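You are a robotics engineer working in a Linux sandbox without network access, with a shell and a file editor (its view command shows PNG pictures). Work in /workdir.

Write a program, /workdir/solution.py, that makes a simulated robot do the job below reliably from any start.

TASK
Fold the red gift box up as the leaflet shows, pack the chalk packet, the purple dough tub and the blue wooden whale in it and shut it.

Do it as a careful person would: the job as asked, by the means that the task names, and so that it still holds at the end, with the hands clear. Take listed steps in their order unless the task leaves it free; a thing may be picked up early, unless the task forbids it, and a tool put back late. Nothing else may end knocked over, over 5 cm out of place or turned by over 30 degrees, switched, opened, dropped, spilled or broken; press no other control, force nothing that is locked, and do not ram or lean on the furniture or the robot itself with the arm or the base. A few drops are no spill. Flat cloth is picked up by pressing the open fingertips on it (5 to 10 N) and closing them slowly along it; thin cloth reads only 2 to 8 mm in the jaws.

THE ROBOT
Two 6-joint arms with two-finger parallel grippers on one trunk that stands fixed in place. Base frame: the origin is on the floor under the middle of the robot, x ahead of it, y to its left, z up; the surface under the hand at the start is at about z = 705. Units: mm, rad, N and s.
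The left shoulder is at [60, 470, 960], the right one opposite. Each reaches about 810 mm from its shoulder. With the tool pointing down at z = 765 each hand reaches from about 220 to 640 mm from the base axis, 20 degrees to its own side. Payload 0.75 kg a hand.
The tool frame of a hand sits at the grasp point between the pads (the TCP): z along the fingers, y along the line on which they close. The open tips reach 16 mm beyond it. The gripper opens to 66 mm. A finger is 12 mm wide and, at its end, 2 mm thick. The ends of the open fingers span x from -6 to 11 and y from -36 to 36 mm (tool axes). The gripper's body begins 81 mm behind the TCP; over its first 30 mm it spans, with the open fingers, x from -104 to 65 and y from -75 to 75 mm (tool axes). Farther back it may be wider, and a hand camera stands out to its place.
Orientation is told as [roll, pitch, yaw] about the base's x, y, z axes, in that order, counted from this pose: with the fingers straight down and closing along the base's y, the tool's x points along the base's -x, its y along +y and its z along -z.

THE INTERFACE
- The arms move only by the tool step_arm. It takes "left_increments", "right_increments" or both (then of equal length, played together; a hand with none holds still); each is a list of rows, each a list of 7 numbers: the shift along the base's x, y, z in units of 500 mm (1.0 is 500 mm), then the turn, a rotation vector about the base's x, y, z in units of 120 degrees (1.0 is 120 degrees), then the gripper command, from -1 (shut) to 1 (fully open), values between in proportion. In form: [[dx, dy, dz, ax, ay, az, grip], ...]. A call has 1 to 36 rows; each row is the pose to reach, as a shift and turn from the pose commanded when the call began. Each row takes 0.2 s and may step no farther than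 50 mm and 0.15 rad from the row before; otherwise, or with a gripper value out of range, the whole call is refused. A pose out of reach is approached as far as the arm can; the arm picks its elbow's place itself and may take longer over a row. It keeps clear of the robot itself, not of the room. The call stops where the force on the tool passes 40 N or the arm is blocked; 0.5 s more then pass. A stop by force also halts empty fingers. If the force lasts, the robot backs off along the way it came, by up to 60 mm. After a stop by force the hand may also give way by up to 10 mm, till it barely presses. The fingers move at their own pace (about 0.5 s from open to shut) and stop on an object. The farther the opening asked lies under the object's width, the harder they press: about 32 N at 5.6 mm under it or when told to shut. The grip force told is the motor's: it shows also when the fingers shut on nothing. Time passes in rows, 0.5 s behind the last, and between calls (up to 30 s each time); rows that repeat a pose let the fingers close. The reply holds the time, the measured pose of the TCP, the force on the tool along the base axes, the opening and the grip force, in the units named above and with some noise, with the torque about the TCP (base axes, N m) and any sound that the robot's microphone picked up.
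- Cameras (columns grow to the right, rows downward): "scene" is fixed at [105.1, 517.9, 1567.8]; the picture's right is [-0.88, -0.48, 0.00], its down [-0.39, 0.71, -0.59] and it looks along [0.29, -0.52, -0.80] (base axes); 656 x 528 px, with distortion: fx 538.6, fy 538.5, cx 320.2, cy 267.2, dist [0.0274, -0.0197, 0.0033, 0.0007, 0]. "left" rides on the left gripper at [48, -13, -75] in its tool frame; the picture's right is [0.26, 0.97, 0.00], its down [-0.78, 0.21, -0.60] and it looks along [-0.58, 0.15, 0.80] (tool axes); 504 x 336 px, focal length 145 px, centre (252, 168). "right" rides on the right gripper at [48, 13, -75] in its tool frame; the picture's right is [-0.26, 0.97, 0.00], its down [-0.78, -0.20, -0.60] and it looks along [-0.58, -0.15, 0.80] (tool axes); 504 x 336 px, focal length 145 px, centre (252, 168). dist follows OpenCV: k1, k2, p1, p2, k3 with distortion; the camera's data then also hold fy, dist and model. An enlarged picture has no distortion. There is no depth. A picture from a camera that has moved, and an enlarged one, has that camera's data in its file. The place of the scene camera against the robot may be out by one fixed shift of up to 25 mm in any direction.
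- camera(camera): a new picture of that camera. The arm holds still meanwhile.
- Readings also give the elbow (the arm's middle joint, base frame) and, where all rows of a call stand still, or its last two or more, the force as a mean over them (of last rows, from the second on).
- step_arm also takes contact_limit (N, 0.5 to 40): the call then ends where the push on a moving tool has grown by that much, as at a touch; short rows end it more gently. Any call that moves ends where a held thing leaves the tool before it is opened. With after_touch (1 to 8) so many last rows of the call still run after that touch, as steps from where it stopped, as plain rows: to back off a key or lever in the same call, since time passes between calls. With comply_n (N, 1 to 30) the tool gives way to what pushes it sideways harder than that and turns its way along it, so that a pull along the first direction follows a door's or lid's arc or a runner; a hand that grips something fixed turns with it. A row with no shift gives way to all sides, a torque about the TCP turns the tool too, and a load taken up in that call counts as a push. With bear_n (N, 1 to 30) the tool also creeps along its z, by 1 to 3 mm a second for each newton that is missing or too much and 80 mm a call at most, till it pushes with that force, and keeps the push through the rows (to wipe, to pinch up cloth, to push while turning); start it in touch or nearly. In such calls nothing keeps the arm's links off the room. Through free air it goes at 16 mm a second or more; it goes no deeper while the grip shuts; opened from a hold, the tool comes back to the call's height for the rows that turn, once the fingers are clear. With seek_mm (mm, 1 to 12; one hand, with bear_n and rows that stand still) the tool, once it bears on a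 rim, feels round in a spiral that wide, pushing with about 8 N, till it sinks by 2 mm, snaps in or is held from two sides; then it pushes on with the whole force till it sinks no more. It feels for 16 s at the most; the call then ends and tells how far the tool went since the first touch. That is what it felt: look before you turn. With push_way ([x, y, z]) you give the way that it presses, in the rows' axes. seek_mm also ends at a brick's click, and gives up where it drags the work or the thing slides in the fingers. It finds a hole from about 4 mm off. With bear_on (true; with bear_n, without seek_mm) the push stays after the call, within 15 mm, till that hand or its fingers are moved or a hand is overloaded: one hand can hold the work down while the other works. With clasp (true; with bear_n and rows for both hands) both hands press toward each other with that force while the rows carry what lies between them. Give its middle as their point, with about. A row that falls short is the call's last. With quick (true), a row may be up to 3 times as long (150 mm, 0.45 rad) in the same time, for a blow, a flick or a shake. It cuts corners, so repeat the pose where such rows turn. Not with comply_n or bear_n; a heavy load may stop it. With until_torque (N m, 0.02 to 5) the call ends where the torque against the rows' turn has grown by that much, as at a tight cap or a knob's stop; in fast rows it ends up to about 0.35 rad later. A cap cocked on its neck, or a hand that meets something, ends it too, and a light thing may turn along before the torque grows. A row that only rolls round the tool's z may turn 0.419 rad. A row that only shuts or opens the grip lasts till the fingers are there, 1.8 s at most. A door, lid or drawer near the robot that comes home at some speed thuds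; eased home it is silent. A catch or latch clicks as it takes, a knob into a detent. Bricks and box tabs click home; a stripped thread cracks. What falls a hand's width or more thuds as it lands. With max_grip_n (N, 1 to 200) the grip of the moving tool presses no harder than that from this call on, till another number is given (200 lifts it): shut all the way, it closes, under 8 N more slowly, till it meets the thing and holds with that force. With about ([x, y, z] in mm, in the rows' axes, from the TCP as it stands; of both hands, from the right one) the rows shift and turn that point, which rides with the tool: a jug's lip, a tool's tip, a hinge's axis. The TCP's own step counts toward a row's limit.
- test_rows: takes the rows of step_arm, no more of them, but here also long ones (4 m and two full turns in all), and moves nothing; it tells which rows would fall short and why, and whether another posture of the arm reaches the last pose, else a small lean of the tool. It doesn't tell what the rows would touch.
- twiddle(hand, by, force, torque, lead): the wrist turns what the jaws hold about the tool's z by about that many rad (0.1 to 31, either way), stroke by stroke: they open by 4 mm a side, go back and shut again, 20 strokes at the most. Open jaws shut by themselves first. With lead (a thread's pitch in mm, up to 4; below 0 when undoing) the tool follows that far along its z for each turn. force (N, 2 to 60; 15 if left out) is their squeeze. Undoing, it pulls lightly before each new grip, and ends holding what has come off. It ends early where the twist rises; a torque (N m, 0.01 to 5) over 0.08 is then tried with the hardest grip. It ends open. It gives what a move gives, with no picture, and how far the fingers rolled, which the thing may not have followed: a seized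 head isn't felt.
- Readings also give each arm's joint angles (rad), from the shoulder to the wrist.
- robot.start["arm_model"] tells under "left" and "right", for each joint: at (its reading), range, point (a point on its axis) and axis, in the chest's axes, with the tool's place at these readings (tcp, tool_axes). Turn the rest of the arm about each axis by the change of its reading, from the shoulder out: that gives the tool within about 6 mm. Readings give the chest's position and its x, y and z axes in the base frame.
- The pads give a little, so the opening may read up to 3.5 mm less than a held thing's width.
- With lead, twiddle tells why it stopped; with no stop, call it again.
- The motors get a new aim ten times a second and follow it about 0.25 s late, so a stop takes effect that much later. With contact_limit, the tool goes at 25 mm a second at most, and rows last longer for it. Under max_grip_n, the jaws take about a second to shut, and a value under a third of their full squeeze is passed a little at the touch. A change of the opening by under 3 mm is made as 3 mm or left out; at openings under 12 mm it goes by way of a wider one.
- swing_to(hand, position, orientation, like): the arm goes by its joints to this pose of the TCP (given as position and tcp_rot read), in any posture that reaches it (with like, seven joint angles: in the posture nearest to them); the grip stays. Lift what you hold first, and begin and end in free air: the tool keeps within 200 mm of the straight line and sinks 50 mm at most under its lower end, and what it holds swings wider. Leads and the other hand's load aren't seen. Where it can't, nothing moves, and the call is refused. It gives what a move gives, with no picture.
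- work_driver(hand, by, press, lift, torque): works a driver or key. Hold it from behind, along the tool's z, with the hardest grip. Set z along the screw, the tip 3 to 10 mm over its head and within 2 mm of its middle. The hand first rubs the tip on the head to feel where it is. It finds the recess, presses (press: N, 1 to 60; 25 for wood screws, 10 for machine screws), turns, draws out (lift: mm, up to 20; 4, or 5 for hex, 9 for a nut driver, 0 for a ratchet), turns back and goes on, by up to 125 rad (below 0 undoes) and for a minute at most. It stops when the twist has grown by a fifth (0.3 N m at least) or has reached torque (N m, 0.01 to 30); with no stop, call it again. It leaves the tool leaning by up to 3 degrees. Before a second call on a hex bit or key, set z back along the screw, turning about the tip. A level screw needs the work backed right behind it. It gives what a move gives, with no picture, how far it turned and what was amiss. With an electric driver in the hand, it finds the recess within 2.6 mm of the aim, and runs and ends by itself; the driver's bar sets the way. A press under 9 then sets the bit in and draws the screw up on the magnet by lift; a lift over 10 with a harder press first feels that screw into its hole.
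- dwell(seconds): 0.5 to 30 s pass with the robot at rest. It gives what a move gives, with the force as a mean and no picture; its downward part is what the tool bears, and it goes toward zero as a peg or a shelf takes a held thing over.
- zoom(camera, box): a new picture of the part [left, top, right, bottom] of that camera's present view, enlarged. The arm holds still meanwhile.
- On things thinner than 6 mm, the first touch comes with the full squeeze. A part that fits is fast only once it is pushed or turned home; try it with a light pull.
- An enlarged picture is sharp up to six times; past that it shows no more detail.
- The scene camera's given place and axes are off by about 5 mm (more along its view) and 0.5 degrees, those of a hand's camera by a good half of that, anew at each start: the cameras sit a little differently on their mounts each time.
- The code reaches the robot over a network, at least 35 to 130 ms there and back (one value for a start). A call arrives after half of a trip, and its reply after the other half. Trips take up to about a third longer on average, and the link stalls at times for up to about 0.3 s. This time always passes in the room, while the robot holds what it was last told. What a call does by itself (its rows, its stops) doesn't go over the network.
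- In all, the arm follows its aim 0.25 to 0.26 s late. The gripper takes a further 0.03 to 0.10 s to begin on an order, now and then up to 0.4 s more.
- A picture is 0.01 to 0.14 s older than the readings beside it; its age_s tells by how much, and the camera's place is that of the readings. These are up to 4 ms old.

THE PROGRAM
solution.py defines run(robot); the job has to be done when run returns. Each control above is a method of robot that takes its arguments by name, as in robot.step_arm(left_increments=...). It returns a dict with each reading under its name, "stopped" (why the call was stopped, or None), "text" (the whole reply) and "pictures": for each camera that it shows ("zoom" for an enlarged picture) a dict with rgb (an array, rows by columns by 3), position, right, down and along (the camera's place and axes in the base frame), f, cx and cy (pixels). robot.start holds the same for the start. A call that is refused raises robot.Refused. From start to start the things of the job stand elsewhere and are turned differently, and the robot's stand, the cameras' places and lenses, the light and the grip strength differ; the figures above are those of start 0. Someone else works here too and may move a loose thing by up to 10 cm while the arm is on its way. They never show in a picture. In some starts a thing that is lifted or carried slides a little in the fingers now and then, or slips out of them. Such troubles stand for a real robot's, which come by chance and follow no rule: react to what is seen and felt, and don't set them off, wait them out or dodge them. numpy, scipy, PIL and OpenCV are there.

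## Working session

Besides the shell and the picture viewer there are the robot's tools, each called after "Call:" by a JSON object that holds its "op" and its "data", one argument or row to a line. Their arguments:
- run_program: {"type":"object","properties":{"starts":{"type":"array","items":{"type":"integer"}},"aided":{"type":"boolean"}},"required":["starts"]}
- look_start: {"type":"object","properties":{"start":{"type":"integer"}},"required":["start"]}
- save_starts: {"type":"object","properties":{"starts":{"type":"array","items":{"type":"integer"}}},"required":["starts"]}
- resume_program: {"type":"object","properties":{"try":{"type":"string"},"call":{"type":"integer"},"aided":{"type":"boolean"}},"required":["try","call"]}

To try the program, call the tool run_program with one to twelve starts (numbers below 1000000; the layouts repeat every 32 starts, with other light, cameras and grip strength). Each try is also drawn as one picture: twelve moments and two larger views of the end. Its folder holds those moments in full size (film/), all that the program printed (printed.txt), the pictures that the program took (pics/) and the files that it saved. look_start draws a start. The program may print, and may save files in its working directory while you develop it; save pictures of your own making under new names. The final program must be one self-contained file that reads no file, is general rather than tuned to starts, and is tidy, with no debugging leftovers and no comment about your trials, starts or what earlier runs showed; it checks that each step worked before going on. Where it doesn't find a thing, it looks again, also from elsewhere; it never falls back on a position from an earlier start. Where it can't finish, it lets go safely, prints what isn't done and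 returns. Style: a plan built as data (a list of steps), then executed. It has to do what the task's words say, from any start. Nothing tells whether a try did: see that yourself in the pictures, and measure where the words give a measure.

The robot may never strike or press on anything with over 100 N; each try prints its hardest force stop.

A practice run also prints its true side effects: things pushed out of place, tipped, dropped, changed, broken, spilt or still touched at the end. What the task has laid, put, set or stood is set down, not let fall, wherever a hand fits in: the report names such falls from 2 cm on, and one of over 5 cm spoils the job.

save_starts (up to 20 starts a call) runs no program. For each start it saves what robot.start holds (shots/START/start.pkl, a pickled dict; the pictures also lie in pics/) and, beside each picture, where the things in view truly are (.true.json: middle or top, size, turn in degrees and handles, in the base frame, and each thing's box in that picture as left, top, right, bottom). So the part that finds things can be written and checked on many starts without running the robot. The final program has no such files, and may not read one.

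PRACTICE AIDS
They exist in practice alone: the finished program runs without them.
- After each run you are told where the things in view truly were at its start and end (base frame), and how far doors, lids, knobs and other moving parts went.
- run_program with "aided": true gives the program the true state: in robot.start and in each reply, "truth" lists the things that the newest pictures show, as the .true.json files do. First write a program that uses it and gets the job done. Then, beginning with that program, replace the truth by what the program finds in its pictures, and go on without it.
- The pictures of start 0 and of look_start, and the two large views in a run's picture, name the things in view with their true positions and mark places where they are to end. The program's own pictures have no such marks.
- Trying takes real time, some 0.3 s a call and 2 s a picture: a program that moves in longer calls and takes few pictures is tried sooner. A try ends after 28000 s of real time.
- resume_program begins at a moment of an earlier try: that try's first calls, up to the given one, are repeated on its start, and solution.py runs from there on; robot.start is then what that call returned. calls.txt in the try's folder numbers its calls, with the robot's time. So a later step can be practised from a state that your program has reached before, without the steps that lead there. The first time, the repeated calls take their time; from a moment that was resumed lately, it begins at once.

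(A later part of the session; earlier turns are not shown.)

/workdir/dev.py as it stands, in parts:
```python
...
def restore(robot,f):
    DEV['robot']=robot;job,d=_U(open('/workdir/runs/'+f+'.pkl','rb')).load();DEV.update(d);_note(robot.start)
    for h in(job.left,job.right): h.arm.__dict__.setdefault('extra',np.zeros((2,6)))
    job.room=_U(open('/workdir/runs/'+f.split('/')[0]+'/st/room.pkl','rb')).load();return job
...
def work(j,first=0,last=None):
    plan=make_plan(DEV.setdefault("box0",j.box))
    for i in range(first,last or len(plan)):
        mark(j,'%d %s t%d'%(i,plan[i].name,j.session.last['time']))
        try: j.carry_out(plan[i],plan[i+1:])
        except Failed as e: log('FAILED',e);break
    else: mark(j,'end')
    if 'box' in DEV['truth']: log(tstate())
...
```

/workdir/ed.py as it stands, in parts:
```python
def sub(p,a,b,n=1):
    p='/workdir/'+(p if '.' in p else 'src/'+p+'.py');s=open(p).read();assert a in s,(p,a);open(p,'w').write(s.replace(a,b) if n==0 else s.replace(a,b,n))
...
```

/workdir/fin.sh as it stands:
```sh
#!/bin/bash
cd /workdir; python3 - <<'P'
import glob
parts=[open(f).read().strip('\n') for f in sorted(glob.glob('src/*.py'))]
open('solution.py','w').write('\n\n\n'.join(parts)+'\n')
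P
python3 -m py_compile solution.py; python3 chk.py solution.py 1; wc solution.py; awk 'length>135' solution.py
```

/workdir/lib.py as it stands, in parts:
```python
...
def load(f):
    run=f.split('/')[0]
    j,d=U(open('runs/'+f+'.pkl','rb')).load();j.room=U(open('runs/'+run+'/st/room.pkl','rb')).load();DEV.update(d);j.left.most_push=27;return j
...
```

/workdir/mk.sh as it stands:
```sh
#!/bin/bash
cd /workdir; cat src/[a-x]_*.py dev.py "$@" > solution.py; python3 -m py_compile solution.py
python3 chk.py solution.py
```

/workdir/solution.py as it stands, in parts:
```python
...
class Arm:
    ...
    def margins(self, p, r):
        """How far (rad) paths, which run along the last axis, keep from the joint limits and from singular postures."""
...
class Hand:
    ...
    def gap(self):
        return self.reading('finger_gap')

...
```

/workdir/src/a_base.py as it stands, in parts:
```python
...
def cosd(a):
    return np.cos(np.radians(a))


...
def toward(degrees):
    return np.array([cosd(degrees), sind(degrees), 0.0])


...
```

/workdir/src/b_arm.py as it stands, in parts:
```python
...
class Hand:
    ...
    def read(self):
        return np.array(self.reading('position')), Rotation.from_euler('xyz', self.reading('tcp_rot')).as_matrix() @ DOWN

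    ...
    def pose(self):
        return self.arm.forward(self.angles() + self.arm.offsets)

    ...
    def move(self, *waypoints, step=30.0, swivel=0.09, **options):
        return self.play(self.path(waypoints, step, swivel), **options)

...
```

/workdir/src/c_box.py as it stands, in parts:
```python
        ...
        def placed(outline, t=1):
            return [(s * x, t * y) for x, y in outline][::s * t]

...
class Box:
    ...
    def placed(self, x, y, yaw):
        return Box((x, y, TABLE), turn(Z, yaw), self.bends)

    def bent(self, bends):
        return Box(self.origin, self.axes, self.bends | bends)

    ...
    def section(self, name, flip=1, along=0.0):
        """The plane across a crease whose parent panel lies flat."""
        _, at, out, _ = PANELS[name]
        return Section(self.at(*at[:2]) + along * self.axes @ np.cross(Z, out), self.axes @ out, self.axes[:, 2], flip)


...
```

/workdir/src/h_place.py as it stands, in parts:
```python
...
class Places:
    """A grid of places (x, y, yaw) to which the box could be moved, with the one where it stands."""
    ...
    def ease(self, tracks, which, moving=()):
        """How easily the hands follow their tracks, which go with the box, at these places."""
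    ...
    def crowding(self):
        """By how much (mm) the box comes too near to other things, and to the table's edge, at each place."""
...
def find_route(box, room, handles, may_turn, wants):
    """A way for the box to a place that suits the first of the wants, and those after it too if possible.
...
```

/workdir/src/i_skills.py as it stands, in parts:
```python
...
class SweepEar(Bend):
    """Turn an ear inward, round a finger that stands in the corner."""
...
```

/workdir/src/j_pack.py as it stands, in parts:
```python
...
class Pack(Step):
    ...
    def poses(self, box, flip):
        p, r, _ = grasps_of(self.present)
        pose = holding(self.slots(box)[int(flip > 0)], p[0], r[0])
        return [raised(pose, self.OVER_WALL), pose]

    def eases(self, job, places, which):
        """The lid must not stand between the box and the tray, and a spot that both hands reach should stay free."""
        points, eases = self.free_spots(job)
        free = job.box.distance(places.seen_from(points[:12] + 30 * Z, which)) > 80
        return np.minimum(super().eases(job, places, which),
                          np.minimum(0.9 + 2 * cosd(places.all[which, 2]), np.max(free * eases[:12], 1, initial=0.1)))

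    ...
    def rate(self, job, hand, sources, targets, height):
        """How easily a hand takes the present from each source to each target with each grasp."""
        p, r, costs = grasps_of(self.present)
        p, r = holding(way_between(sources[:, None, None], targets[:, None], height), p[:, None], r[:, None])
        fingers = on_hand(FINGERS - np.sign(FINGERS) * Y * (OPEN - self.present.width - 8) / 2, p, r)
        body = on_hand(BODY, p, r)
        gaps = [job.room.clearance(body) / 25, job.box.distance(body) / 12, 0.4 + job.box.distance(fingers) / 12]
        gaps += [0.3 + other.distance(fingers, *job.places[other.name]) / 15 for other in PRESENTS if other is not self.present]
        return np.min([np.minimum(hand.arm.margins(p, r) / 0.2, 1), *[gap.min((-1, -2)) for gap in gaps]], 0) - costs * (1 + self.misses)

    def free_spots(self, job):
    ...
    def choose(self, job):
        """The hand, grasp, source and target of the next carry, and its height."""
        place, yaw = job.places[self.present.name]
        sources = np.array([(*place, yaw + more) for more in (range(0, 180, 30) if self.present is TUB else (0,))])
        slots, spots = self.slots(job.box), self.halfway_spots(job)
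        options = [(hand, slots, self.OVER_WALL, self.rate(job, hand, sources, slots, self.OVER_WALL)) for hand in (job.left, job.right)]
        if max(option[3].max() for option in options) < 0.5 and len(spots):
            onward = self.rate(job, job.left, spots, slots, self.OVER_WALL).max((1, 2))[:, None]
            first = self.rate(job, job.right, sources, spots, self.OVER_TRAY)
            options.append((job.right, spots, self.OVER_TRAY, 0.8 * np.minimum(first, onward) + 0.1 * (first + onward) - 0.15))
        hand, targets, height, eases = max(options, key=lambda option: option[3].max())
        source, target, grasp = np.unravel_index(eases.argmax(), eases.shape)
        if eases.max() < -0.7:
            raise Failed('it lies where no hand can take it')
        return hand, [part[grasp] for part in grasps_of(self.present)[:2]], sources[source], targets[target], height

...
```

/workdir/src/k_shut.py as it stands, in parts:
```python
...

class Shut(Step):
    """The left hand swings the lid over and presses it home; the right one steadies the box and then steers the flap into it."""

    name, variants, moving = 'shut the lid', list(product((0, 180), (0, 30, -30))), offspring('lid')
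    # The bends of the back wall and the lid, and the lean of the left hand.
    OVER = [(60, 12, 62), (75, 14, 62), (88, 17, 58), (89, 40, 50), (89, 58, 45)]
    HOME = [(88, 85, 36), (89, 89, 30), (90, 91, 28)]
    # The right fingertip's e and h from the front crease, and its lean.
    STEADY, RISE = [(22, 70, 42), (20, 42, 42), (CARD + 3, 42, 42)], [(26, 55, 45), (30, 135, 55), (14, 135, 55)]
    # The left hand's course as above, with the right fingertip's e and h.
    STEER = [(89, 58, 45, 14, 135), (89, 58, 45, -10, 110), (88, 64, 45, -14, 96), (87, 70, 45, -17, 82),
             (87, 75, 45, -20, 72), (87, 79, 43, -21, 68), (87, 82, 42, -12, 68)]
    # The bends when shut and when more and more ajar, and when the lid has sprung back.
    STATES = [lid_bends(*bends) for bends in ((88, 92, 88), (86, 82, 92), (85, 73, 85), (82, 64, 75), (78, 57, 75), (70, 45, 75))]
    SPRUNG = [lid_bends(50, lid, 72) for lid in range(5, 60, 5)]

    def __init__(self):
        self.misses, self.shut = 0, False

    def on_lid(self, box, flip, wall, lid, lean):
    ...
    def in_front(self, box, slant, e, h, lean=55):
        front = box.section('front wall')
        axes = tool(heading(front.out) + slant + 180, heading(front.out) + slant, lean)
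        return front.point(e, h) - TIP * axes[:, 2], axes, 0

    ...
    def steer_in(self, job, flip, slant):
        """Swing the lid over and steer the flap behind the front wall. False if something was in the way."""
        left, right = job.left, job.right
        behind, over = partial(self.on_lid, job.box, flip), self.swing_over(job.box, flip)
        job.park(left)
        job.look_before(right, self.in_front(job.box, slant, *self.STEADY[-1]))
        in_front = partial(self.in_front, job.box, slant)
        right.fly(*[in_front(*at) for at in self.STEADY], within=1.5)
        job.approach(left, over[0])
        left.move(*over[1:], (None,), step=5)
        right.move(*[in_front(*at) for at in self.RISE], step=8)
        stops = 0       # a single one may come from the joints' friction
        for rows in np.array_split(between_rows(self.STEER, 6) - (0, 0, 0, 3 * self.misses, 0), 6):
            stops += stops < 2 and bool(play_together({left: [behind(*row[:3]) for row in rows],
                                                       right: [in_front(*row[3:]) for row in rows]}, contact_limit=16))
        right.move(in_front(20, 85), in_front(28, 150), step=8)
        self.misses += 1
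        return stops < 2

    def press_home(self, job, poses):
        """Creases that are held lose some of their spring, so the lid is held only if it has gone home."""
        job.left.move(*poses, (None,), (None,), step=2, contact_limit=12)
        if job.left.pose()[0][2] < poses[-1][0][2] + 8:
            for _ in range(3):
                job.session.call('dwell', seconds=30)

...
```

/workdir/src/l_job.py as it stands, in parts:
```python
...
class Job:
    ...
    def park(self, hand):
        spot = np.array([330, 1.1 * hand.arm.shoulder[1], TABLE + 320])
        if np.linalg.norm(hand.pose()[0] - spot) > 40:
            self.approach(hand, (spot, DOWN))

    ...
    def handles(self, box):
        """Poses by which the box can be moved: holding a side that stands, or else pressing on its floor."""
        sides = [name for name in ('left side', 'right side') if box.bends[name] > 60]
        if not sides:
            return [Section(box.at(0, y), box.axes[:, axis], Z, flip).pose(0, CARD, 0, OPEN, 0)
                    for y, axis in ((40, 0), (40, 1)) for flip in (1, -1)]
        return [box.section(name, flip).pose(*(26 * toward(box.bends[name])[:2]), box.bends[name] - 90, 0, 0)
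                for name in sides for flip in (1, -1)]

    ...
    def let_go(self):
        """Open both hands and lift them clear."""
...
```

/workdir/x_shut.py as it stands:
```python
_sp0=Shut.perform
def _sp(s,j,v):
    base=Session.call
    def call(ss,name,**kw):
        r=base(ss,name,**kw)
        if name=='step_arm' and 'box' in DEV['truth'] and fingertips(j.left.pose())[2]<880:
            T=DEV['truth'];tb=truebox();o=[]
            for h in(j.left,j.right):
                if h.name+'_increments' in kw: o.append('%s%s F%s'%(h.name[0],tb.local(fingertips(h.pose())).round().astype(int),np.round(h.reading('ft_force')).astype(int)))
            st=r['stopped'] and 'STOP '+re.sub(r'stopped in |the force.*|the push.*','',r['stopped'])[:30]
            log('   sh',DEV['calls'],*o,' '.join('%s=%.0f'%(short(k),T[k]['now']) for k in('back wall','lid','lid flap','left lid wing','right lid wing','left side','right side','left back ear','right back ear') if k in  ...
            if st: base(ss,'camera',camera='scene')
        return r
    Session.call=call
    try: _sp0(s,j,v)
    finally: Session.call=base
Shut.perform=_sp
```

View /workdir/o.png

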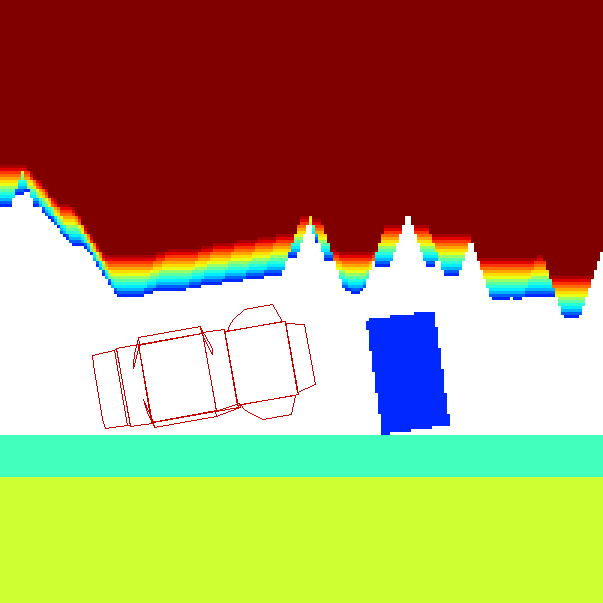

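```bash
cd /workdir; cat > t330.py <<'E'
exec(open('lib.py').read())
j=load('162_start330/st/317')
step=SweepEar('right back ear',58)
def handles(box,least):
    sides = [name for name in ('left side', 'right side') if box.bends[name] > 60]
    return [box.section(name, flip).pose(*(26 * toward(box.bends[name])[:2]), max(box.bends[name],least) - 90, 0, 0) for name in sides for flip in (1, -1)]
for least in (0,85,90,'floor'):
  for pl in [(349,550,160),(325,493,-170)]:
    j.box=j.box.placed(*pl).bent({'right back ear':11})
    places=Places(j.box,j.room,True)
    near,over=places.crowding()
    ok=(near<=17)&(over<=70)&(cosd(0)*np.cos(np.radians(places.all[:,2]))<0)
    w=np.flatnonzero(ok)
    e=step.eases(j,places,w)
    hs=handles(j.box,least) if least!='floor' else j.handles(j.box.bent({'left side':0,'right side':0}))
    H=np.array([places.ease({j.left:[p]},w) for p in hs]);held=H.max(0)
    print(least,pl)
    for i in np.argsort(-np.minimum(held,e.max(0)))[:4]: print('   ',places.all[w[i]].round(),'e',e[:,i].round(2),'held',H[:,i].round(2),'near %.0f over %.0f'%(near[w[i]],over[w[i]]))
    r=find_route(j.box,j.room,[{j.left:[p]} for p in hs],True,[partial(step.eases,j)])
    print(r.round().tolist())
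E
python3 t330.py; sed -n '/^class Room/,$p' src/e_room.py
```

```text
0 (349, 550, 160)
    [349. 390. 190.] e [-7.   0.4] held [ 0.3  0.3 -1.6 -1.6] near 0 over 0
    [349. 410. 190.] e [-6.5  0.4] held [ 0.1  0.1 -1.6 -1.6] near 0 over 0
    [349. 430. 190.] e [-5.9  0.4] held [ 0.   0.  -1.6 -1.6] near 0 over 0
    [389. 450. 175.] e [-3.3  1.1] held [-1.5 -1.5 -0.2 -0.2] near 14 over 0
[[349.0, 550.0, 160.0], [329.0, 530.0, 175.0], [329.0, 510.0, 175.0], [329.0, 490.0, 175.0], [329.0, 470.0, 175.0], [329.0, 450.0, 175.0], [349.0, 430.0, 190.0]]
0 (325, 493, -170)
    [ 345.  373. -170.] e [-7.4  0.2] held [ 0.5  0.5 -1.8 -1.8] near 14 over 0
    [ 345.  393. -170.] e [-7.   0.2] held [ 0.5  0.5 -1.8 -1.8] near 0 over 0
    [ 345.  413. -170.] e [-6.4  0.2] held [ 0.2  0.2 -1.8 -1.8] near 0 over 0
    [ 345.  433. -170.] e [-5.8  0.2] held [ 0.2  0.2 -1.8 -1.8] near 0 over 0
[[325.0, 493.0, -170.0], [325.0, 473.0, -170.0], [325.0, 453.0, -170.0], [325.0, 433.0, -170.0], [325.0, 413.0, -170.0], [345.0, 393.0, -170.0]]
85 (349, 550, 160)
    [389. 470. 175.] e [-2.9  1.1] held [-0.8 -0.8  0.7  0.7] near 15 over 0
    [389. 390. 175.] e [-4.8  1.1] held [-0.1 -0.1  0.7  0.7] near 12 over 0
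    [389. 430. 175.] e [-3.8  1.1] held [-0.5 -0.5  0.7  0.7] near 12 over 0
    [389. 450. 175.] e [-3.3  1.1] held [-0.5 -0.5  0.7  0.7] near 14 over 0
[[349.0, 550.0, 160.0], [349.0, 530.0, 160.0], [349.0, 510.0, 160.0], [349.0, 490.0, 175.0], [349.0, 470.0, 175.0], [349.0, 450.0, 175.0], [349.0, 430.0, 175.0], [369.0, 410.0, 190.0]]
85 (325, 493, -170)
    [ 365.  373. -170.] e [-7.2  1. ] held [ 0.8  0.8 -0.5 -0.5] near 16 over 0
    [ 365.  393. -170.] e [-6.8  1. ] held [ 0.7  0.7 -0.5 -0.5] near 0 over 0
    [385. 433. 175.] e [-3.7  1. ] held [-0.4 -0.4  0.5  0.5] near 8 over 0
    [385. 453. 175.] e [-3.2  1. ] held [-0.4 -0.4  0.5  0.5] near 11 over 0
[[325.0, 493.0, -170.0], [345.0, 473.0, -170.0], [345.0, 453.0, -170.0], [345.0, 433.0, -170.0], [365.0, 413.0, -170.0]]
90 (349, 550, 160)
    [389. 470. 175.] e [-2.9  1.1] held [-0.4 -0.4  1.   1. ] near 15 over 0
    [389. 390. 175.] e [-4.8  1.1] held [0.3 0.3 1.  1. ] near 12 over 0
    [389. 430. 175.] e [-3.8  1.1] held [-0.1 -0.1  1.   1. ] near 12 over 0
    [389. 450. 175.] e [-3.3  1.1] held [-0.1 -0.1  1.   1. ] near 14 over 0
[[349.0, 550.0, 160.0], [349.0, 530.0, 175.0], [349.0, 510.0, 175.0], [349.0, 490.0, 175.0], [349.0, 470.0, 175.0], [349.0, 450.0, 175.0], [349.0, 430.0, 175.0], [369.0, 410.0, 190.0]]
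90 (325, 493, -170)
    [ 365.  393. -170.] e [-6.8  1. ] held [ 1.1  1.1 -0.  -0. ] near 0 over 0
    [ 365.  373. -170.] e [-7.2  1. ] held [ 1.1  1.1 -0.  -0. ] near 16 over 0
    [ 365.  413. -170.] e [-6.3  1. ] held [ 0.9  0.9 -0.  -0. ] near 0 over 0
    [385. 433. 175.] e [-3.7  1. ] held [0.2 0.2 0.8 0.8] near 8 over 0
[[325.0, 493.0, -170.0], [345.0, 473.0, -170.0], [345.0, 453.0, -170.0], [345.0, 433.0, -170.0], [365.0, 413.0, -170.0]]
floor (349, 550, 160)
    [369. 390. 190.] e [-6.8  1.2] held [3.5 3.5 2.4 3.1] near 5 over 0
    [369. 470. 190.] e [-4.8  1.2] held [3.1 3.1 1.2 2.6] near 12 over 0
    [369. 430. 190.] e [-5.9  1.2] held [3.3 3.3 1.8 2.9] near 3 over 0
    [369. 490. 190.] e [-4.3  1.2] held [3.1 3.1 0.9 2.5] near 16 over 0
[[349.0, 550.0, 160.0], [349.0, 530.0, 175.0], [349.0, 510.0, 175.0], [349.0, 490.0, 175.0], [349.0, 470.0, 175.0], [349.0, 450.0, 175.0], [349.0, 430.0, 175.0], [369.0, 410.0, 190.0]]
floor (325, 493, -170)
    [ 365.  453. -170.] e [-5.3  1. ] held [3.1 3.1 1.5 2.9] near 5 over 0
    [ 365.  473. -170.] e [-4.7  1. ] held [3.1 3.1 1.2 2.8] near 9 over 0
    [ 365.  513. -170.] e [-3.6  1. ] held [3.  3.  0.6 2.5] near 16 over 0
    [ 365.  493. -170.] e [-4.2  1. ] held [3.  3.  0.9 2.6] near 12 over 0
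[[325.0, 493.0, -170.0], [345.0, 473.0, -170.0], [345.0, 453.0, -170.0], [345.0, 433.0, -170.0], [365.0, 413.0, -170.0]]
class Room:
    """How far each place is from what stands round the work, and where the table can be relied on."""

    CENTRE, SPAN, CELL = np.array([500, 200, TABLE]), 700, 7
    LEFT = 740      # the table can be relied on up to this y
    SLOPE = 2.2     # what stands on the table is taken to rise away from the robot as steeply as the leaflet

    def __init__(self, cams, blank, tray):
        cells = level_grid(self.CENTRE, self.SPAN, self.CELL)
        self.corner, self.tray = cells[0, 0], tray
        self.tray_corners = block((-TRAY[0], TRAY[0]), (-TRAY[1], TRAY[1]), 0, 0) @ turn(Z, tray[1]).T + tray[0]
        self.front = min(self.tray_corners[:, 0].min() - 10, blank.corners(['floor'])[0][:, 0].min())
        free, seen = blank.distance(cells) < 10, np.zeros(cells.shape[:2], bool)
        for cam in cams:
            masks = colours(cam['rgb'])
            steep = np.linalg.norm((cells - cam['position'])[..., :2], axis=-1) < 1.5 * (cam['position'][2] - TABLE)
            free |= steep & (top_view(cam, masks['wood'], self.CENTRE, self.SPAN, self.CELL) > 0.9)
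            seen |= steep & (top_view(cam, masks['lit'], self.CENTRE, self.SPAN, self.CELL) > 0.9)
        standing = seen & ~free & ~self.in_tray(cells, 15) & (cells[..., 0] > self.front + 60)
        height = 40.0 * binary_opening(standing, np.ones((3, 3)))
        for i in range(1, len(cells)):
            before = maximum_filter1d(height[i - 1], 3 if i % 3 == 0 else 1)
            height[i] = np.maximum(height[i], (before + self.SLOPE * self.CELL) * (before > 0))
        levels = np.arange(0, 330, self.CELL)
        free = levels >= np.maximum(np.minimum(height, 270), 36 * self.in_tray(cells))[..., None]
        free &= (levels >= 145) | (cells[..., :1] > np.where(levels < 35, 90, 185))     # the robot's own platform
        self.clear = distance_transform_edt(free, self.CELL) - distance_transform_edt(~free, self.CELL)

    def in_tray(self, points, margin=0.0):
        return (np.abs((points - self.tray[0]) @ turn(Z, self.tray[1]))[..., :2] < TRAY[:2] + margin).all(-1)

    def is_open(self, points):
        """Whether nothing but the tray or the box stood at these places."""
        return self.clearance(points * (1, 1, 0) + (TABLE + 30 + 35 * self.in_tray(points, 30))[..., None] * Z) > 18

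    def clearance(self, points):
        index = np.moveaxis((points - self.corner) / self.CELL, -1, 0)
        return map_coordinates(self.clear, index, order=1, mode='nearest') - self.CELL / 2
```

```bash
cd /workdir; python3 - <<'E'
exec(open('ed.py').read())
sub('src/k_shut.py','''    # The left hand's course as above, with the right fingertip's e and h.
    STEER = [(89, 58, 45, 14, 135), (89, 58, 45, -10, 110), (88, 64, 45, -14, 96), (87, 70, 45, -17, 82),
             (87, 75, 45, -20, 72), (87, 79, 43, -21, 68), (87, 82, 42, -12, 68)]''','''    # The left hand's course as above, with the right fingertip's e and h. Pushed near its crease, the flap would shove the box away.
    STEER = [(89, 58, 45, 14, 135), (89, 58, 45, -10, 108), (88, 64, 45, -15, 90), (87, 70, 45, -18, 74),
             (87, 75, 45, -21, 64), (87, 79, 43, -21, 64), (87, 82, 42, -12, 66)]''')
sub('src/k_shut.py','''        right.move(in_front(20, 85), in_front(28, 150), step=8)
        self.misses += 1
        return stops < 2
''','''        steered = stops < 2 and has_sunk_to(left, behind(*self.STEER[-1][:3]))
        right.move(in_front(20, 85), in_front(28, 150), step=8)
        self.misses += 1
        return steered
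''')
sub('src/k_shut.py','''        if job.left.pose()[0][2] < poses[-1][0][2] + 8:
''','''        if has_sunk_to(job.left, poses[-1]):
''')
sub('src/k_shut.py','''class Shut(Step):''','''def has_sunk_to(hand, pose):
    return hand.pose()[0][2] < pose[0][2] + 8


class Shut(Step):''')
sub('src/l_job.py','''        """Poses by which the box can be moved: holding a side that stands, or else pressing on its floor."""
        sides = [name for name in ('left side', 'right side') if box.bends[name] > 60]
''','''        """Poses by which the box can be moved: holding a side that stands, set a little more upright, or else pressing on its floor."""
        sides = {name: box.bends[name] for name in ('left side', 'right side') if box.bends[name] > 60}
''')
sub('src/l_job.py','''        return [box.section(name, flip).pose(*(26 * toward(box.bends[name])[:2]), box.bends[name] - 90, 0, 0)
                for name in sides for flip in (1, -1)]''','''        return [box.section(name, flip).pose(*(26 * toward(bend)[:2]), np.clip(86, bend, bend + 12) - 90, 0, 0)
                for name, bend in sides.items() for flip in (1, -1)]''')
E
cat > r.py <<'E'
def run(robot):
    j=restore(robot,'156_start147/st/994');work(j,21);j.let_go();j.park(j.left)
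E
./mk.sh x_shut.py r.py
```

```text
(no output)
```

Call:
{"op": "resume_program", "data": {
  "try": "156_start147",
  "call": 994,
  "aided": true
}}

```text
start 147: the program ran to its end; ended at 2264 s after 51 calls; force stops 0; side effects: none; picture: runs/163_start147/film.png
truly, at the start (base frame, mm): red gift box middle [471.0, 308.0, 706.0], turned 158.0 degrees; chalk packet middle [526.0, -116.0, 720.0], turned -86.0 degrees; red gift box inside top [470.0, 307.0, 708.0], turned 158.0 degrees; purple dough tub middle [440.0, -125.0, 725.0], turned -91.0 degrees; blue wooden whale middle [357.0, -108.0, 720.0], turned -99.0 degrees; red gift box lid flap middle [363.0, 37.0, 706.0], turned to 0.0 degrees (shut 90.0, open 0.0); red gift box front wall middle [509.0, 403.0, 706.0], turned to -0.0 degrees (shut 90.0, open 0.0); red gift box wall top middle [519.0, 430.0, 706.0], turned to -0.0 degrees (shut 90.0, open 0.0); red gift box left side middle [580.0, 265.0, 706.0], turned to 0.0 degrees (shut 90.0, open 0.0); tray of presents middle [440.0, -115.0, 712.0], turned -91.0 degrees; red gift box left front ear middle [617.0, 360.0, 706.0], turned to -0.0 degrees (shut 90.0, open 0.0); red gift box inner wall middle [530.0, 456.0, 706.0], turned to -0.0 degrees (shut 90.0, open 0.0); red gift box right side middle [362.0, 352.0, 706.0], turned to 0.0 degrees (shut 90.0, open 0.0); red gift box back wall middle [433.0, 213.0, 706.0], turned to -0.0 degrees (shut 90.0, open 0.0); red gift box right front ear middle [400.0, 447.0, 706.0], turned to -0.0 degrees (shut 90.0, open 0.0); red gift box left back ear middle [542.0, 170.0, 706.0], turned to 0.0 degrees (shut 90.0, open 0.0)
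truly, at the end (base frame, mm): red gift box middle [423.0, 192.0, 706.0], turned -17.0 degrees; chalk packet middle [389.0, 206.0, 718.0], turned -107.0 degrees; red gift box inside top [423.0, 193.0, 708.0], turned -17.0 degrees; purple dough tub middle [467.0, 227.0, 723.0], turned -19.0 degrees; blue wooden whale middle [447.0, 161.0, 718.0], turned 166.0 degrees; red gift box left back ear middle [385.0, 280.0, 732.0], turned to 89.8 degrees (shut 90.0, open 0.0); sponge middle [585.0, -585.0, 721.0]; glockenspiel mallet middle [562.0, -370.0, 713.0], turned -90.0 degrees; red gift box back wall middle [446.0, 266.0, 732.0], turned to 87.7 degrees (shut 90.0, open 0.0); red gift box left lid wing middle [342.0, 221.0, 735.0], turned to 94.3 degrees (shut 90.0, open 0.0); red gift box left side middle [336.0, 219.0, 732.0], turned to 90.8 degrees (shut 90.0, open 0.0); red gift box lid middle [425.0, 198.0, 755.0], turned to 94.6 degrees (shut 90.0, open 0.0); red gift box right back ear middle [505.0, 243.0, 732.0], turned to 89.5 degrees (shut 90.0, open 0.0); dial middle [585.0, -760.0, 753.0], turned to 0.0 degrees (shut 0.0, open 355.0); right birch drawer middle [431.0, -599.0, 591.0], slid to 0.0 (shut 0.0, open 304.0)
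truly, parts that move: red gift box lid flap turns from 90 (shut) to 0 (open) degrees: 0 at the start, 0 to 105.9 on the way, 85.1 at the end; red gift box front wall turns from 90 (shut) to 0 (open) degrees: -0 at the start, -0 to 89.5 on the way, 89.4 at the end; red gift box wall top turns from 90 (shut) to 0 (open) degrees: -0 at the start, -0 to 88.4 on the way, 88.2 at the end; red gift box left side turns from 90 (shut) to 0 (open) degrees: 0 at the start, 0 to 90.9 on the way, 90.8 at the end; red gift box left front ear turns from 90 (shut) to 0 (open) degrees: -0 at the start, -0 to -0 on the way, -0 at the end; red gift box inner wall turns from 90 (shut) to 0 (open) degrees: -0 at the start, -0 to 91 on the way, 91 at the end; red gift box right side turns from 90 (shut) to 0 (open) degrees: 0 at the start, 0 to 89.6 on the way, 89.6 at the end; red gift box back wall turns from 90 (shut) to 0 (open) degrees: -0 at the start, -0 to 90.6 on the way, 87.7 at the end
```

```bash
cd /workdir; sed 's/llw=.*@/@/' runs/163_start147/log.txt | cut -c1-170
```

```text
== mark 994 21 shut the lid t2075
 move [473. 229.  71.] [413. 169. 341.] 7
  l 998 0.85  477,232/71 [ 5 -1 -2] 
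  S 1011 0.94  422,177/-16 [ 4 -2 -2] 
 try (0, -30) ease 1.2
  l 1016 0.89  422,181/-16 [3 2 0] 
   sh 1020 l[  8 236 114] F[-2  0  1] bw=43 l=8 lf=68 @419,180 y-15 t0 
   sh 1021 l[  5  76 153] F[ 4  0 -1] bw=84 l=12 lf=68 @419,181 y-15 t0 
   sh 1022 l[  6  -7 112] F[-2  2  1] bw=91 l=56 lf=68 @419,180 y-16 t0 
   sh 1023 r[  2 -86 136] F[-1 -2  2] bw=91 l=56 lf=68 @419,179 y-16 t0 
   sh 1024 l[  6  -8 112] F[ 3 -1  0] r[  4 -63 109] F[-1 -4  2] bw=90 l=56 lf=88 @419,179 y-16 t0 
   sh 1025 l[  4 -10 104] F[-2  1  1] r[  4 -58  91] F[-1 -4  2] bw=85 l=67 lf=99 @419,179 y-16 t0 
   sh 1026 l[  6 -17  96] F[-2  2  2] r[  3 -59  73] F[-2 -4  2] bw=85 l=73 lf=106 @420,182 y-17 t0 
   sh 1027 l[  6 -25  87] F[-2  2  2] r[  6 -61  64] F[-2 -3  1] bw=86 l=78 lf=105 @421,187 y-17 t0 
   sh 1028 l[  7 -33  82] F[-1  0  2] r[  6 -67  64] F[ 0 -1 -1] bw=86 l=81 lf=93 @423,193 y-17 t0 
   sh 1029 l[  8 -35  77] F[0 1 2] r[  3 -76  63] F[ 1  2 -3] bw=87 l=83 lf=93 @423,192 y-17 t0 
   sh 1030 r[   3 -115  148] F[ 2  3 -2] bw=87 l=83 lf=93 @423,192 y-17 t0 
   sh 1031 l[  6 -41  54] F[-2  1  2] bw=88 l=93 lf=87 @423,192 y-17 t0 
   sh 1035 l[  5 -20 162] F[ 1  0 -1] bw=88 l=95 lf=85 @423,192 y-17 t0 
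   sh 1036 r[   4 -115  225] F[ 0  1 -2] bw=88 l=95 lf=85 @423,192 y-17 t0 
   sh 1037 r[   5 -114  226] F[ 1  1 -2] bw=88 l=95 lf=85 @423,192 y-17 t0 
 told 0 0.98 bw=88 fw=89 iw=91 lbe=90 @423,192,706 y-17 t0
 inspect 1044 0.98 0.84 0.82 0.18 0.26 0.56 True bw=88 fw=89 iw=91 lbe=90 @423,192,706 y-17 t0
== mark 1044 end
bw=88 fw=89 iw=91 lbe=90 @423,192,706 y-17 t0
 MISHAP 1044 None g66.0,66.0
```

```bash
cd /workdir; python3 - <<'E'
exec(open('ed.py').read())
sub('src/j_pack.py','''        return np.min([np.minimum(hand.arm.margins(p, r) / 0.2, 1), *[gap.min((-1, -2)) for gap in gaps]], 0) - costs * (1 + self.misses)
''','''        eases = [np.minimum(hand.arm.margins(p, r) / 0.2, 1), *[gap.min((-1, -2)) for gap in gaps]]
        return np.min(eases, 0) - costs * (1 + self.misses)
''')
sub('src/j_pack.py','''        options = [(hand, slots, self.OVER_WALL, self.rate(job, hand, sources, slots, self.OVER_WALL)) for hand in (job.left, job.right)]
''','''        options = [(hand, slots, self.OVER_WALL, self.rate(job, hand, sources, slots, self.OVER_WALL))
                   for hand in (job.left, job.right)]
''')
sub('src/k_shut.py','''    # The left hand's course as above, with the right fingertip's e and h. Pushed near its crease, the flap would shove the box away.
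''','''    # The left hand's course as above, with the right fingertip's e and h. It keeps low on the flap, lest the box slide away.
''')
sub('src/k_shut.py','(87, 75, 45, -21, 64), (87, 79, 43, -21, 64)','(87, 75, 45, -21, 64), (87, 79, 43, -20, 64)')
sub('src/l_job.py','''holding a side that stands, set a little more upright, or else pressing on its floor."""''','''holding a side that stands, about upright, or else pressing on its floor."""''')
E
./fin.sh; awk 'length>132{print FILENAME": "FNR": "length}' solution.py; wc solution.py; cp solution.py final_v2.py; head -30 solution.py; tail -32 solution.py
```

```text
unused ['run']
unused methods []
  2228  14513 113940 solution.py
solution.py: 778: 134
solution.py: 785: 135
solution.py: 900: 135
solution.py: 1572: 134
solution.py: 1964: 135
  2228  14513 113940 solution.py
"""Fold the gift box from its flat blank, pack the three presents in it and shut it.

The box is kept as a set of hinged panels, which is fitted to pictures from the hands' cameras before and after each stroke.
make_plan lists the steps; Job.carry_out makes room for one, performs it, and repeats it till it is seen to be done.
Lengths are in mm and angles in degrees, but for those of the joints."""

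import math
import re
from functools import partial
from itertools import cycle, product, takewhile

import numpy as np
import cv2
from scipy.ndimage import binary_opening, distance_transform_edt, grey_erosion, map_coordinates, maximum_filter1d
from scipy.optimize import least_squares
from scipy.spatial.transform import Rotation

X, Y, Z = np.eye(3)
DOWN = np.diag([-1.0, 1.0, -1.0])   # tool axes with the fingers straight down
TIP = 16.0                          # fingertips beyond the TCP
OPEN = 66.0                         # widest jaw
TABLE = 705.0                       # height of the table top


class Failed(Exception):
    """A step could not be done."""


# ---------------------------------------------------------------- geometry

        Crease('inner wall', 43, Flap(50.5), most=95, inmost=-3, slack=14, hold=0.5),
        RaiseTop('wall top', 70),
        Crease('front wall', 39, Flap(58), most=82, inmost=-23, slack=6),
        *[Crease(f'{name} side', 84, side, most=97, inmost=-30, slack=20, hold=0.5) for name in sides],
        RollIn(),
        *[Crease(f'{name} lid wing', 90, wing, most=160, inmost=-30, slack=4) for name in sides],
        Crease('lid flap', 60, wing, most=118, inmost=-30, slack=6, hold=0.5),
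        *[TuckEar(f'{name} back ear', 86, slack=4) for name in sides],
        RaiseLid('back wall', 30),
        Pack(CHALK, (-34, 0), 90),
        Pack(TUB, (34, 39), 90),
        Pack(WHALE, (33, -19), 0),
        Shut(),
    ]


def run(robot):
    job, to_do = Job(robot), None
    try:
        job.look_round()
        to_do = make_plan(job.box)
        while to_do:
            job.carry_out(to_do[0], to_do[1:])
            to_do.pop(0)
        print('The box is folded, packed and shut.')
    except Failed as why:
        print(f'Stopped, since {why}. Not done:', ', '.join(step.name for step in to_do) if to_do else 'the whole job')
    try:
        job.let_go()
        job.park(job.left)
    except Failed as why:
        print(f'The hands could not be taken clear, since {why}.')
```

Call:
{"op": "run_program", "data": {
  "starts": [410,411,412,413,414,415,416,417,418,419,420,426]
}}

```text
start 410: the program ran to its end; ended at 2554 s after 1200 calls; force stops 2, the hardest at 42 N; side effects: none; picture: runs/164_start410/film.png
truly, at the start (base frame, mm): red gift box middle [367.0, 186.0, 706.0], turned 141.0 degrees; chalk packet middle [476.0, -220.0, 720.0], turned -85.0 degrees; red gift box inside top [366.0, 185.0, 708.0], turned 141.0 degrees; purple dough tub middle [390.0, -230.0, 725.0], turned -90.0 degrees; blue wooden whale middle [307.0, -215.0, 720.0], turned -98.0 degrees; red gift box left back ear middle [393.0, 33.0, 706.0], turned to 0.0 degrees (shut 90.0, open 0.0); red gift box back wall middle [302.0, 107.0, 706.0], turned to -0.0 degrees (shut 90.0, open 0.0); red gift box left lid wing middle [322.0, -38.0, 706.0], turned to 0.0 degrees (shut 90.0, open 0.0); red gift box lid middle [241.0, 31.0, 706.0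], turned to -0.0 degrees (shut 90.0, open 0.0); tray of presents middle [390.0, -220.0, 712.0], turned -90.0 degrees; red gift box left side middle [458.0, 112.0, 706.0], turned to -0.0 degrees (shut 90.0, open 0.0); red gift box right back ear middle [212.0, 181.0, 706.0], turned to 0.0 degrees (shut 90.0, open 0.0); red gift box right lid wing middle [157.0, 96.0, 706.0], turned to 0.0 degrees (shut 90.0, open 0.0); red gift box lid flap middle [183.0, -40.0, 706.0], turned to 0.0 degrees (shut 90.0, open 0.0); red gift box right side middle [276.0, 260.0, 706.0], turned to 0.0 degrees (shut 90.0, open 0.0); red gift box left front ear middle [522.0, 192.0, 706.0], turned to -0.0 degrees (shut 90.0, open 0.0)
truly, at the end (base frame, mm): red gift box middle [382.0, 220.0, 706.0], turned -17.0 degrees; red gift box inside top [382.0, 222.0, 708.0], turned -17.0 degrees; red gift box left back ear middle [343.0, 309.0, 732.0], turned to 89.8 degrees (shut 90.0, open 0.0); glockenspiel mallet middle [512.0, -470.0, 713.0], turned -90.0 degrees; red gift box back wall middle [404.0, 294.0, 732.0], turned to 87.7 degrees (shut 90.0, open 0.0); red gift box left lid wing middle [300.0, 250.0, 735.0], turned to 91.8 degrees (shut 90.0, open 0.0); red gift box left side middle [294.0, 247.0, 732.0], turned to 90.2 degrees (shut 90.0, open 0.0); red gift box lid middle [384.0, 227.0, 754.0], turned to 94.7 degrees (shut 90.0, open 0.0); sponge middle [535.0, -685.0, 721.0]; red gift box right back ear middle [464.0, 272.0, 732.0], turned to 89.5 degrees (shut 90.0, open 0.0); toy glockenspiel middle [600.0, -470.0, 718.0], turned -90.0 degrees; tray of presents middle [390.0, -220.0, 712.0], turned -90.0 degrees
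truly, parts that move: red gift box left back ear turns from 90 (shut) to 0 (open) degrees: 0 at the start, -29.1 to 159.4 on the way, 89.8 at the end; red gift box back wall turns from 90 (shut) to 0 (open) degrees: -0 at the start, -0.2 to 90.5 on the way, 87.7 at the end; red gift box left lid wing turns from 90 (shut) to 0 (open) degrees: 0 at the start, 0 to 154.6 on the way, 91.8 at the end; red gift box lid turns from 90 (shut) to 0 (open) degrees: -0 at the start, -0.3 to 94.7 on the way, 94.7 at the end; red gift box left side turns from 90 (shut) to 0 (open) degrees: -0 at the start, -0 to 147.1 on the way, 90.2 at the end; red gift box right back ear turns from 90 (shut) to 0 (open) degrees: 0 at the start, -30.3 to 146.4 on the way, 89.5 at the end; red gift box right lid wing turns from 90 (shut) to 0 (open) degrees: 0 at the start, 0 to 157.2 on the way, 93.9 at the end; red gift box lid flap turns from 90 (shut) to 0 (open) degrees: 0 at the start, 0 to 128 on the way, 85 at the end
The box is folded, packed and shut.

start 411: the program ran to its end; ended at 2314 s after 1046 calls; force stops 0; side effects: none; picture: runs/164_start411/film.png
truly, at the start (base frame, mm): red gift box middle [463.0, 394.0, 706.0], turned -179.0 degrees; chalk packet middle [521.0, -107.0, 720.0], turned -94.0 degrees; red gift box inside top [463.0, 393.0, 708.0], turned -179.0 degrees; purple dough tub middle [435.0, -104.0, 725.0], turned -99.0 degrees; blue wooden whale middle [355.0, -76.0, 720.0], turned -107.0 degrees; tray of presents middle [436.0, -94.0, 712.0], turned -99.0 degrees; red gift box back wall middle [465.0, 292.0, 706.0], turned to -0.0 degrees (shut 90.0, open 0.0); red gift box right back ear middle [348.0, 290.0, 706.0],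 turned to 0.0 degrees (shut 90.0, open 0.0); red gift box right lid wing middle [361.0, 190.0, 706.0], turned to 0.0 degrees (shut 90.0, open 0.0); red gift box lid middle [467.0, 195.0, 706.0], turned to 0.0 degrees (shut 90.0, open 0.0); red gift box lid flap middle [469.0, 103.0, 706.0], turned to 0.0 degrees (shut 90.0, open 0.0); red gift box right side middle [346.0, 392.0, 706.0], turned to 0.0 degrees (shut 90.0, open 0.0); red gift box left back ear middle [582.0, 295.0, 706.0], turned to 0.0 degrees (shut 90.0, open 0.0); red gift box left lid wing middle [574.0, 194.0, 706.0], turned to 0.0 degrees (shut 90.0, open 0.0); red gift box left side middle [581.0, 397.0, 706.0], turned to 0.0 degrees (shut 90.0, open 0.0); gift box leaflet middle [712.0, 373.0, 838.0], turned -84.0 degrees
truly, at the end (base frame, mm): red gift box middle [400.0, 210.0, 706.0], turned -13.0 degrees; chalk packet middle [365.0, 218.0, 718.0], turned -102.0 degrees; red gift box inside top [400.0, 211.0, 708.0], turned -13.0 degrees; purple dough tub middle [439.0, 243.0, 723.0], turned 10.0 degrees; blue wooden whale middle [419.0, 181.0, 718.0], turned 168.0 degrees; red gift box left back ear middle [355.0, 295.0, 731.0], turned to 89.9 degrees (shut 90.0, open 0.0); red gift box back wall middle [417.0, 285.0, 732.0], turned to 87.7 degrees (shut 90.0, open 0.0); red gift box left lid wing middle [317.0, 233.0, 735.0], turned to 92.0 degrees (shut 90.0, open 0.0); red gift box left side middle [311.0, 229.0, 732.0], turned to 91.2 degrees (shut 90.0, open 0.0); red gift box lid middle [401.0, 216.0, 755.0], turned to 94.3 degrees (shut 90.0, open 0.0); sponge middle [585.0, -585.0, 721.0]; glockenspiel mallet middle [562.0, -370.0, 713.0], turned -90.0 degrees; red gift box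 right back ear middle [477.0, 267.0, 732.0], turned to 89.5 degrees (shut 90.0, open 0.0); dial middle [585.0, -760.0, 753.0], turned to 0.0 degrees (shut 0.0, open 355.0); right birch drawer middle [431.0, -599.0, 591.0], slid to 0.0 (shut 0.0, open 304.0)
truly, parts that move: red gift box back wall turns from 90 (shut) to 0 (open) degrees: -0 at the start, -0.1 to 90.5 on the way, 87.7 at the end; red gift box right back ear turns from 90 (shut) to 0 (open) degrees: 0 at the start, -28 to 153.3 on the way, 89.5 at the end; red gift box right lid wing turns from 90 (shut) to 0 (open) degrees: 0 at the start, 0 to 156.4 on the way, 93.3 at the end; red gift box lid turns from 90 (shut) to 0 (open) degrees: 0 at the start, -0.3 to 94.3 on the way, 94.3 at the end; red gift box lid flap turns from 90 (shut) to 0 (open) degrees: 0 at the start, 0 to 128.7 on the way, 85.4 at the end; red gift box right side turns from 90 (shut) to 0 (open) degrees: 0 at the start, 0 to 148.2 on the way, 89.6 at the end; red gift box left back ear turns from 90 (shut) to 0 (open) degrees: 0 at the start, -23.1 to 153.8 on the way, 89.9 at the end; red gift box left lid wing turns from 90 (shut) to 0 (open) degrees: 0 at the start, 0 to 154.1 on the way, 92 at the end
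The box is folded, packed and shut.

start 412: the program ran to its end; ended at 2339 s after 1100 calls; force stops 3, the hardest at 41 N; side effects: none; picture: runs/164_start412/film.png
truly, at the start (base frame, mm): red gift box middle [316.0, 407.0, 706.0], turned -150.0 degrees; chalk packet middle [425.0, -68.0, 720.0], turned -87.0 degrees; red gift box inside top [316.0, 406.0, 708.0], turned -150.0 degrees; purple dough tub middle [338.0, -74.0, 725.0], turned -92.0 degrees; blue wooden whale middle [256.0, -56.0, 720.0], turned -100.0 degrees; red gift box left side middle [417.0, 465.0, 706.0], turned to 0.0 degrees (shut 90.0, open 0.0); red gift box left back ear middle [468.0, 377.0, 706.0], turned to 0.0 degrees (shut 90.0, open 0.0); red gift box left front ear middle [366.0, 554.0, 706.0], turned to -0.0 degrees (shut 90.0, open 0.0); tray of presents middle [339.0, -64.0, 712.0], turned -92.0 degrees; red gift box back wall middle [366.0, 318.0, 706.0], turned to -0.0 degrees (shut 90.0, open 0.0); red gift box front wall middle [265.0, 496.0, 706.0], turned to -0.0 degrees (shut 90.0, open 0.0); red gift box wall top middle [250.0, 521.0, 706.0], turned to -0.0 degrees (shut 90.0, open 0.0); gift box leaflet middle [645.0, 420.0, 838.0], turned -83.0 degrees; red gift box inner wall middle [236.0, 546.0, 706.0], turned to -0.0 degrees (shut 90.0, open 0.0); red gift box left lid wing middle [508.0, 284.0, 706.0], turned to 0.0 degrees (shut 90.0, open 0.0); red gift box right side middle [214.0, 349.0, 706.0], turned to 0.0 degrees (shut 90.0, open 0.0)
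truly, at the end (base frame, mm): red gift box middle [343.0, 207.0, 706.0], turned -26.0 degrees; red gift box inside top [344.0, 209.0, 708.0], turned -26.0 degrees; sponge middle [485.0, -535.0, 721.0]; red gift box left back ear middle [319.0, 301.0, 732.0], turned to 89.7 degrees (shut 90.0, open 0.0); dial middle [485.0, -710.0, 753.0], turned to 0.0 degrees (shut 0.0, open 355.0); glockenspiel mallet middle [462.0, -320.0, 713.0], turned -90.0 degrees; red gift box back wall middle [377.0, 277.0, 732.0], turned to 87.7 degrees (shut 90.0, open 0.0); kitchen timer middle [485.0, -710.0, 722.0], turned -100.0 degrees; red gift box left lid wing middle [268.0, 249.0, 736.0], turned to 93.7 degrees (shut 90.0, open 0.0); gift box leaflet middle [645.0, 420.0, 838.0], turned -83.0 degrees; red gift box left side middle [261.0, 248.0, 732.0], turned to 89.6 degrees (shut 90.0, open 0.0); red gift box lid middle [346.0, 214.0, 755.0], turned to 94.0 degrees (shut 90.0, open 0.0); red gift box right back ear middle [432.0, 245.0, 732.0], turned to 89.5 degrees (shut 90.0, open 0.0); toy glockenspiel middle [550.0, -320.0, 718.0], turned -90.0 degrees; table lamp middle [695.0, -670.0, 915.0], turned -90.0 degrees
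truly, parts that move: red gift box left side turns from 90 (shut) to 0 (open) degrees: 0 at the start, 0 to 146.7 on the way, 89.6 at the end; red gift box left back ear turns from 90 (shut) to 0 (open) degrees: 0 at the start, -27.9 to 159.5 on the way, 89.7 at the end; red gift box left front ear turns from 90 (shut) to 0 (open) degrees: -0 at the start, -27.9 to 134.6 on the way, 89.6 at the end; red gift box back wall turns from 90 (shut) to 0 (open) degrees: -0 at the start, -1.1 to 90.5 on the way, 87.7 at the end; red gift box front wall turns from 90 (shut) to 0 (open) degrees: -0 at the start, -0.2 to 90.5 on the way, 89.4 at the end; red gift box wall top turns from 90 (shut) to 0 (open) degrees: -0 at the start, -0 to 104.8 on the way, 91.7 at the end; red gift box inner wall turns from 90 (shut) to 0 (open) degrees: -0 at the start, -0 to 109.4 on the way, 87.5 at the end; red gift box left lid wing turns from 90 (shut) to 0 (open) degrees: 0 at the start, 0 to 157.4 on the way, 93.7 at the end
The box is folded, packed and shut.

start 413: the program ran to its end; ended at 2537 s after 1102 calls; force stops 0; side effects: none; picture: runs/164_start413/film.png
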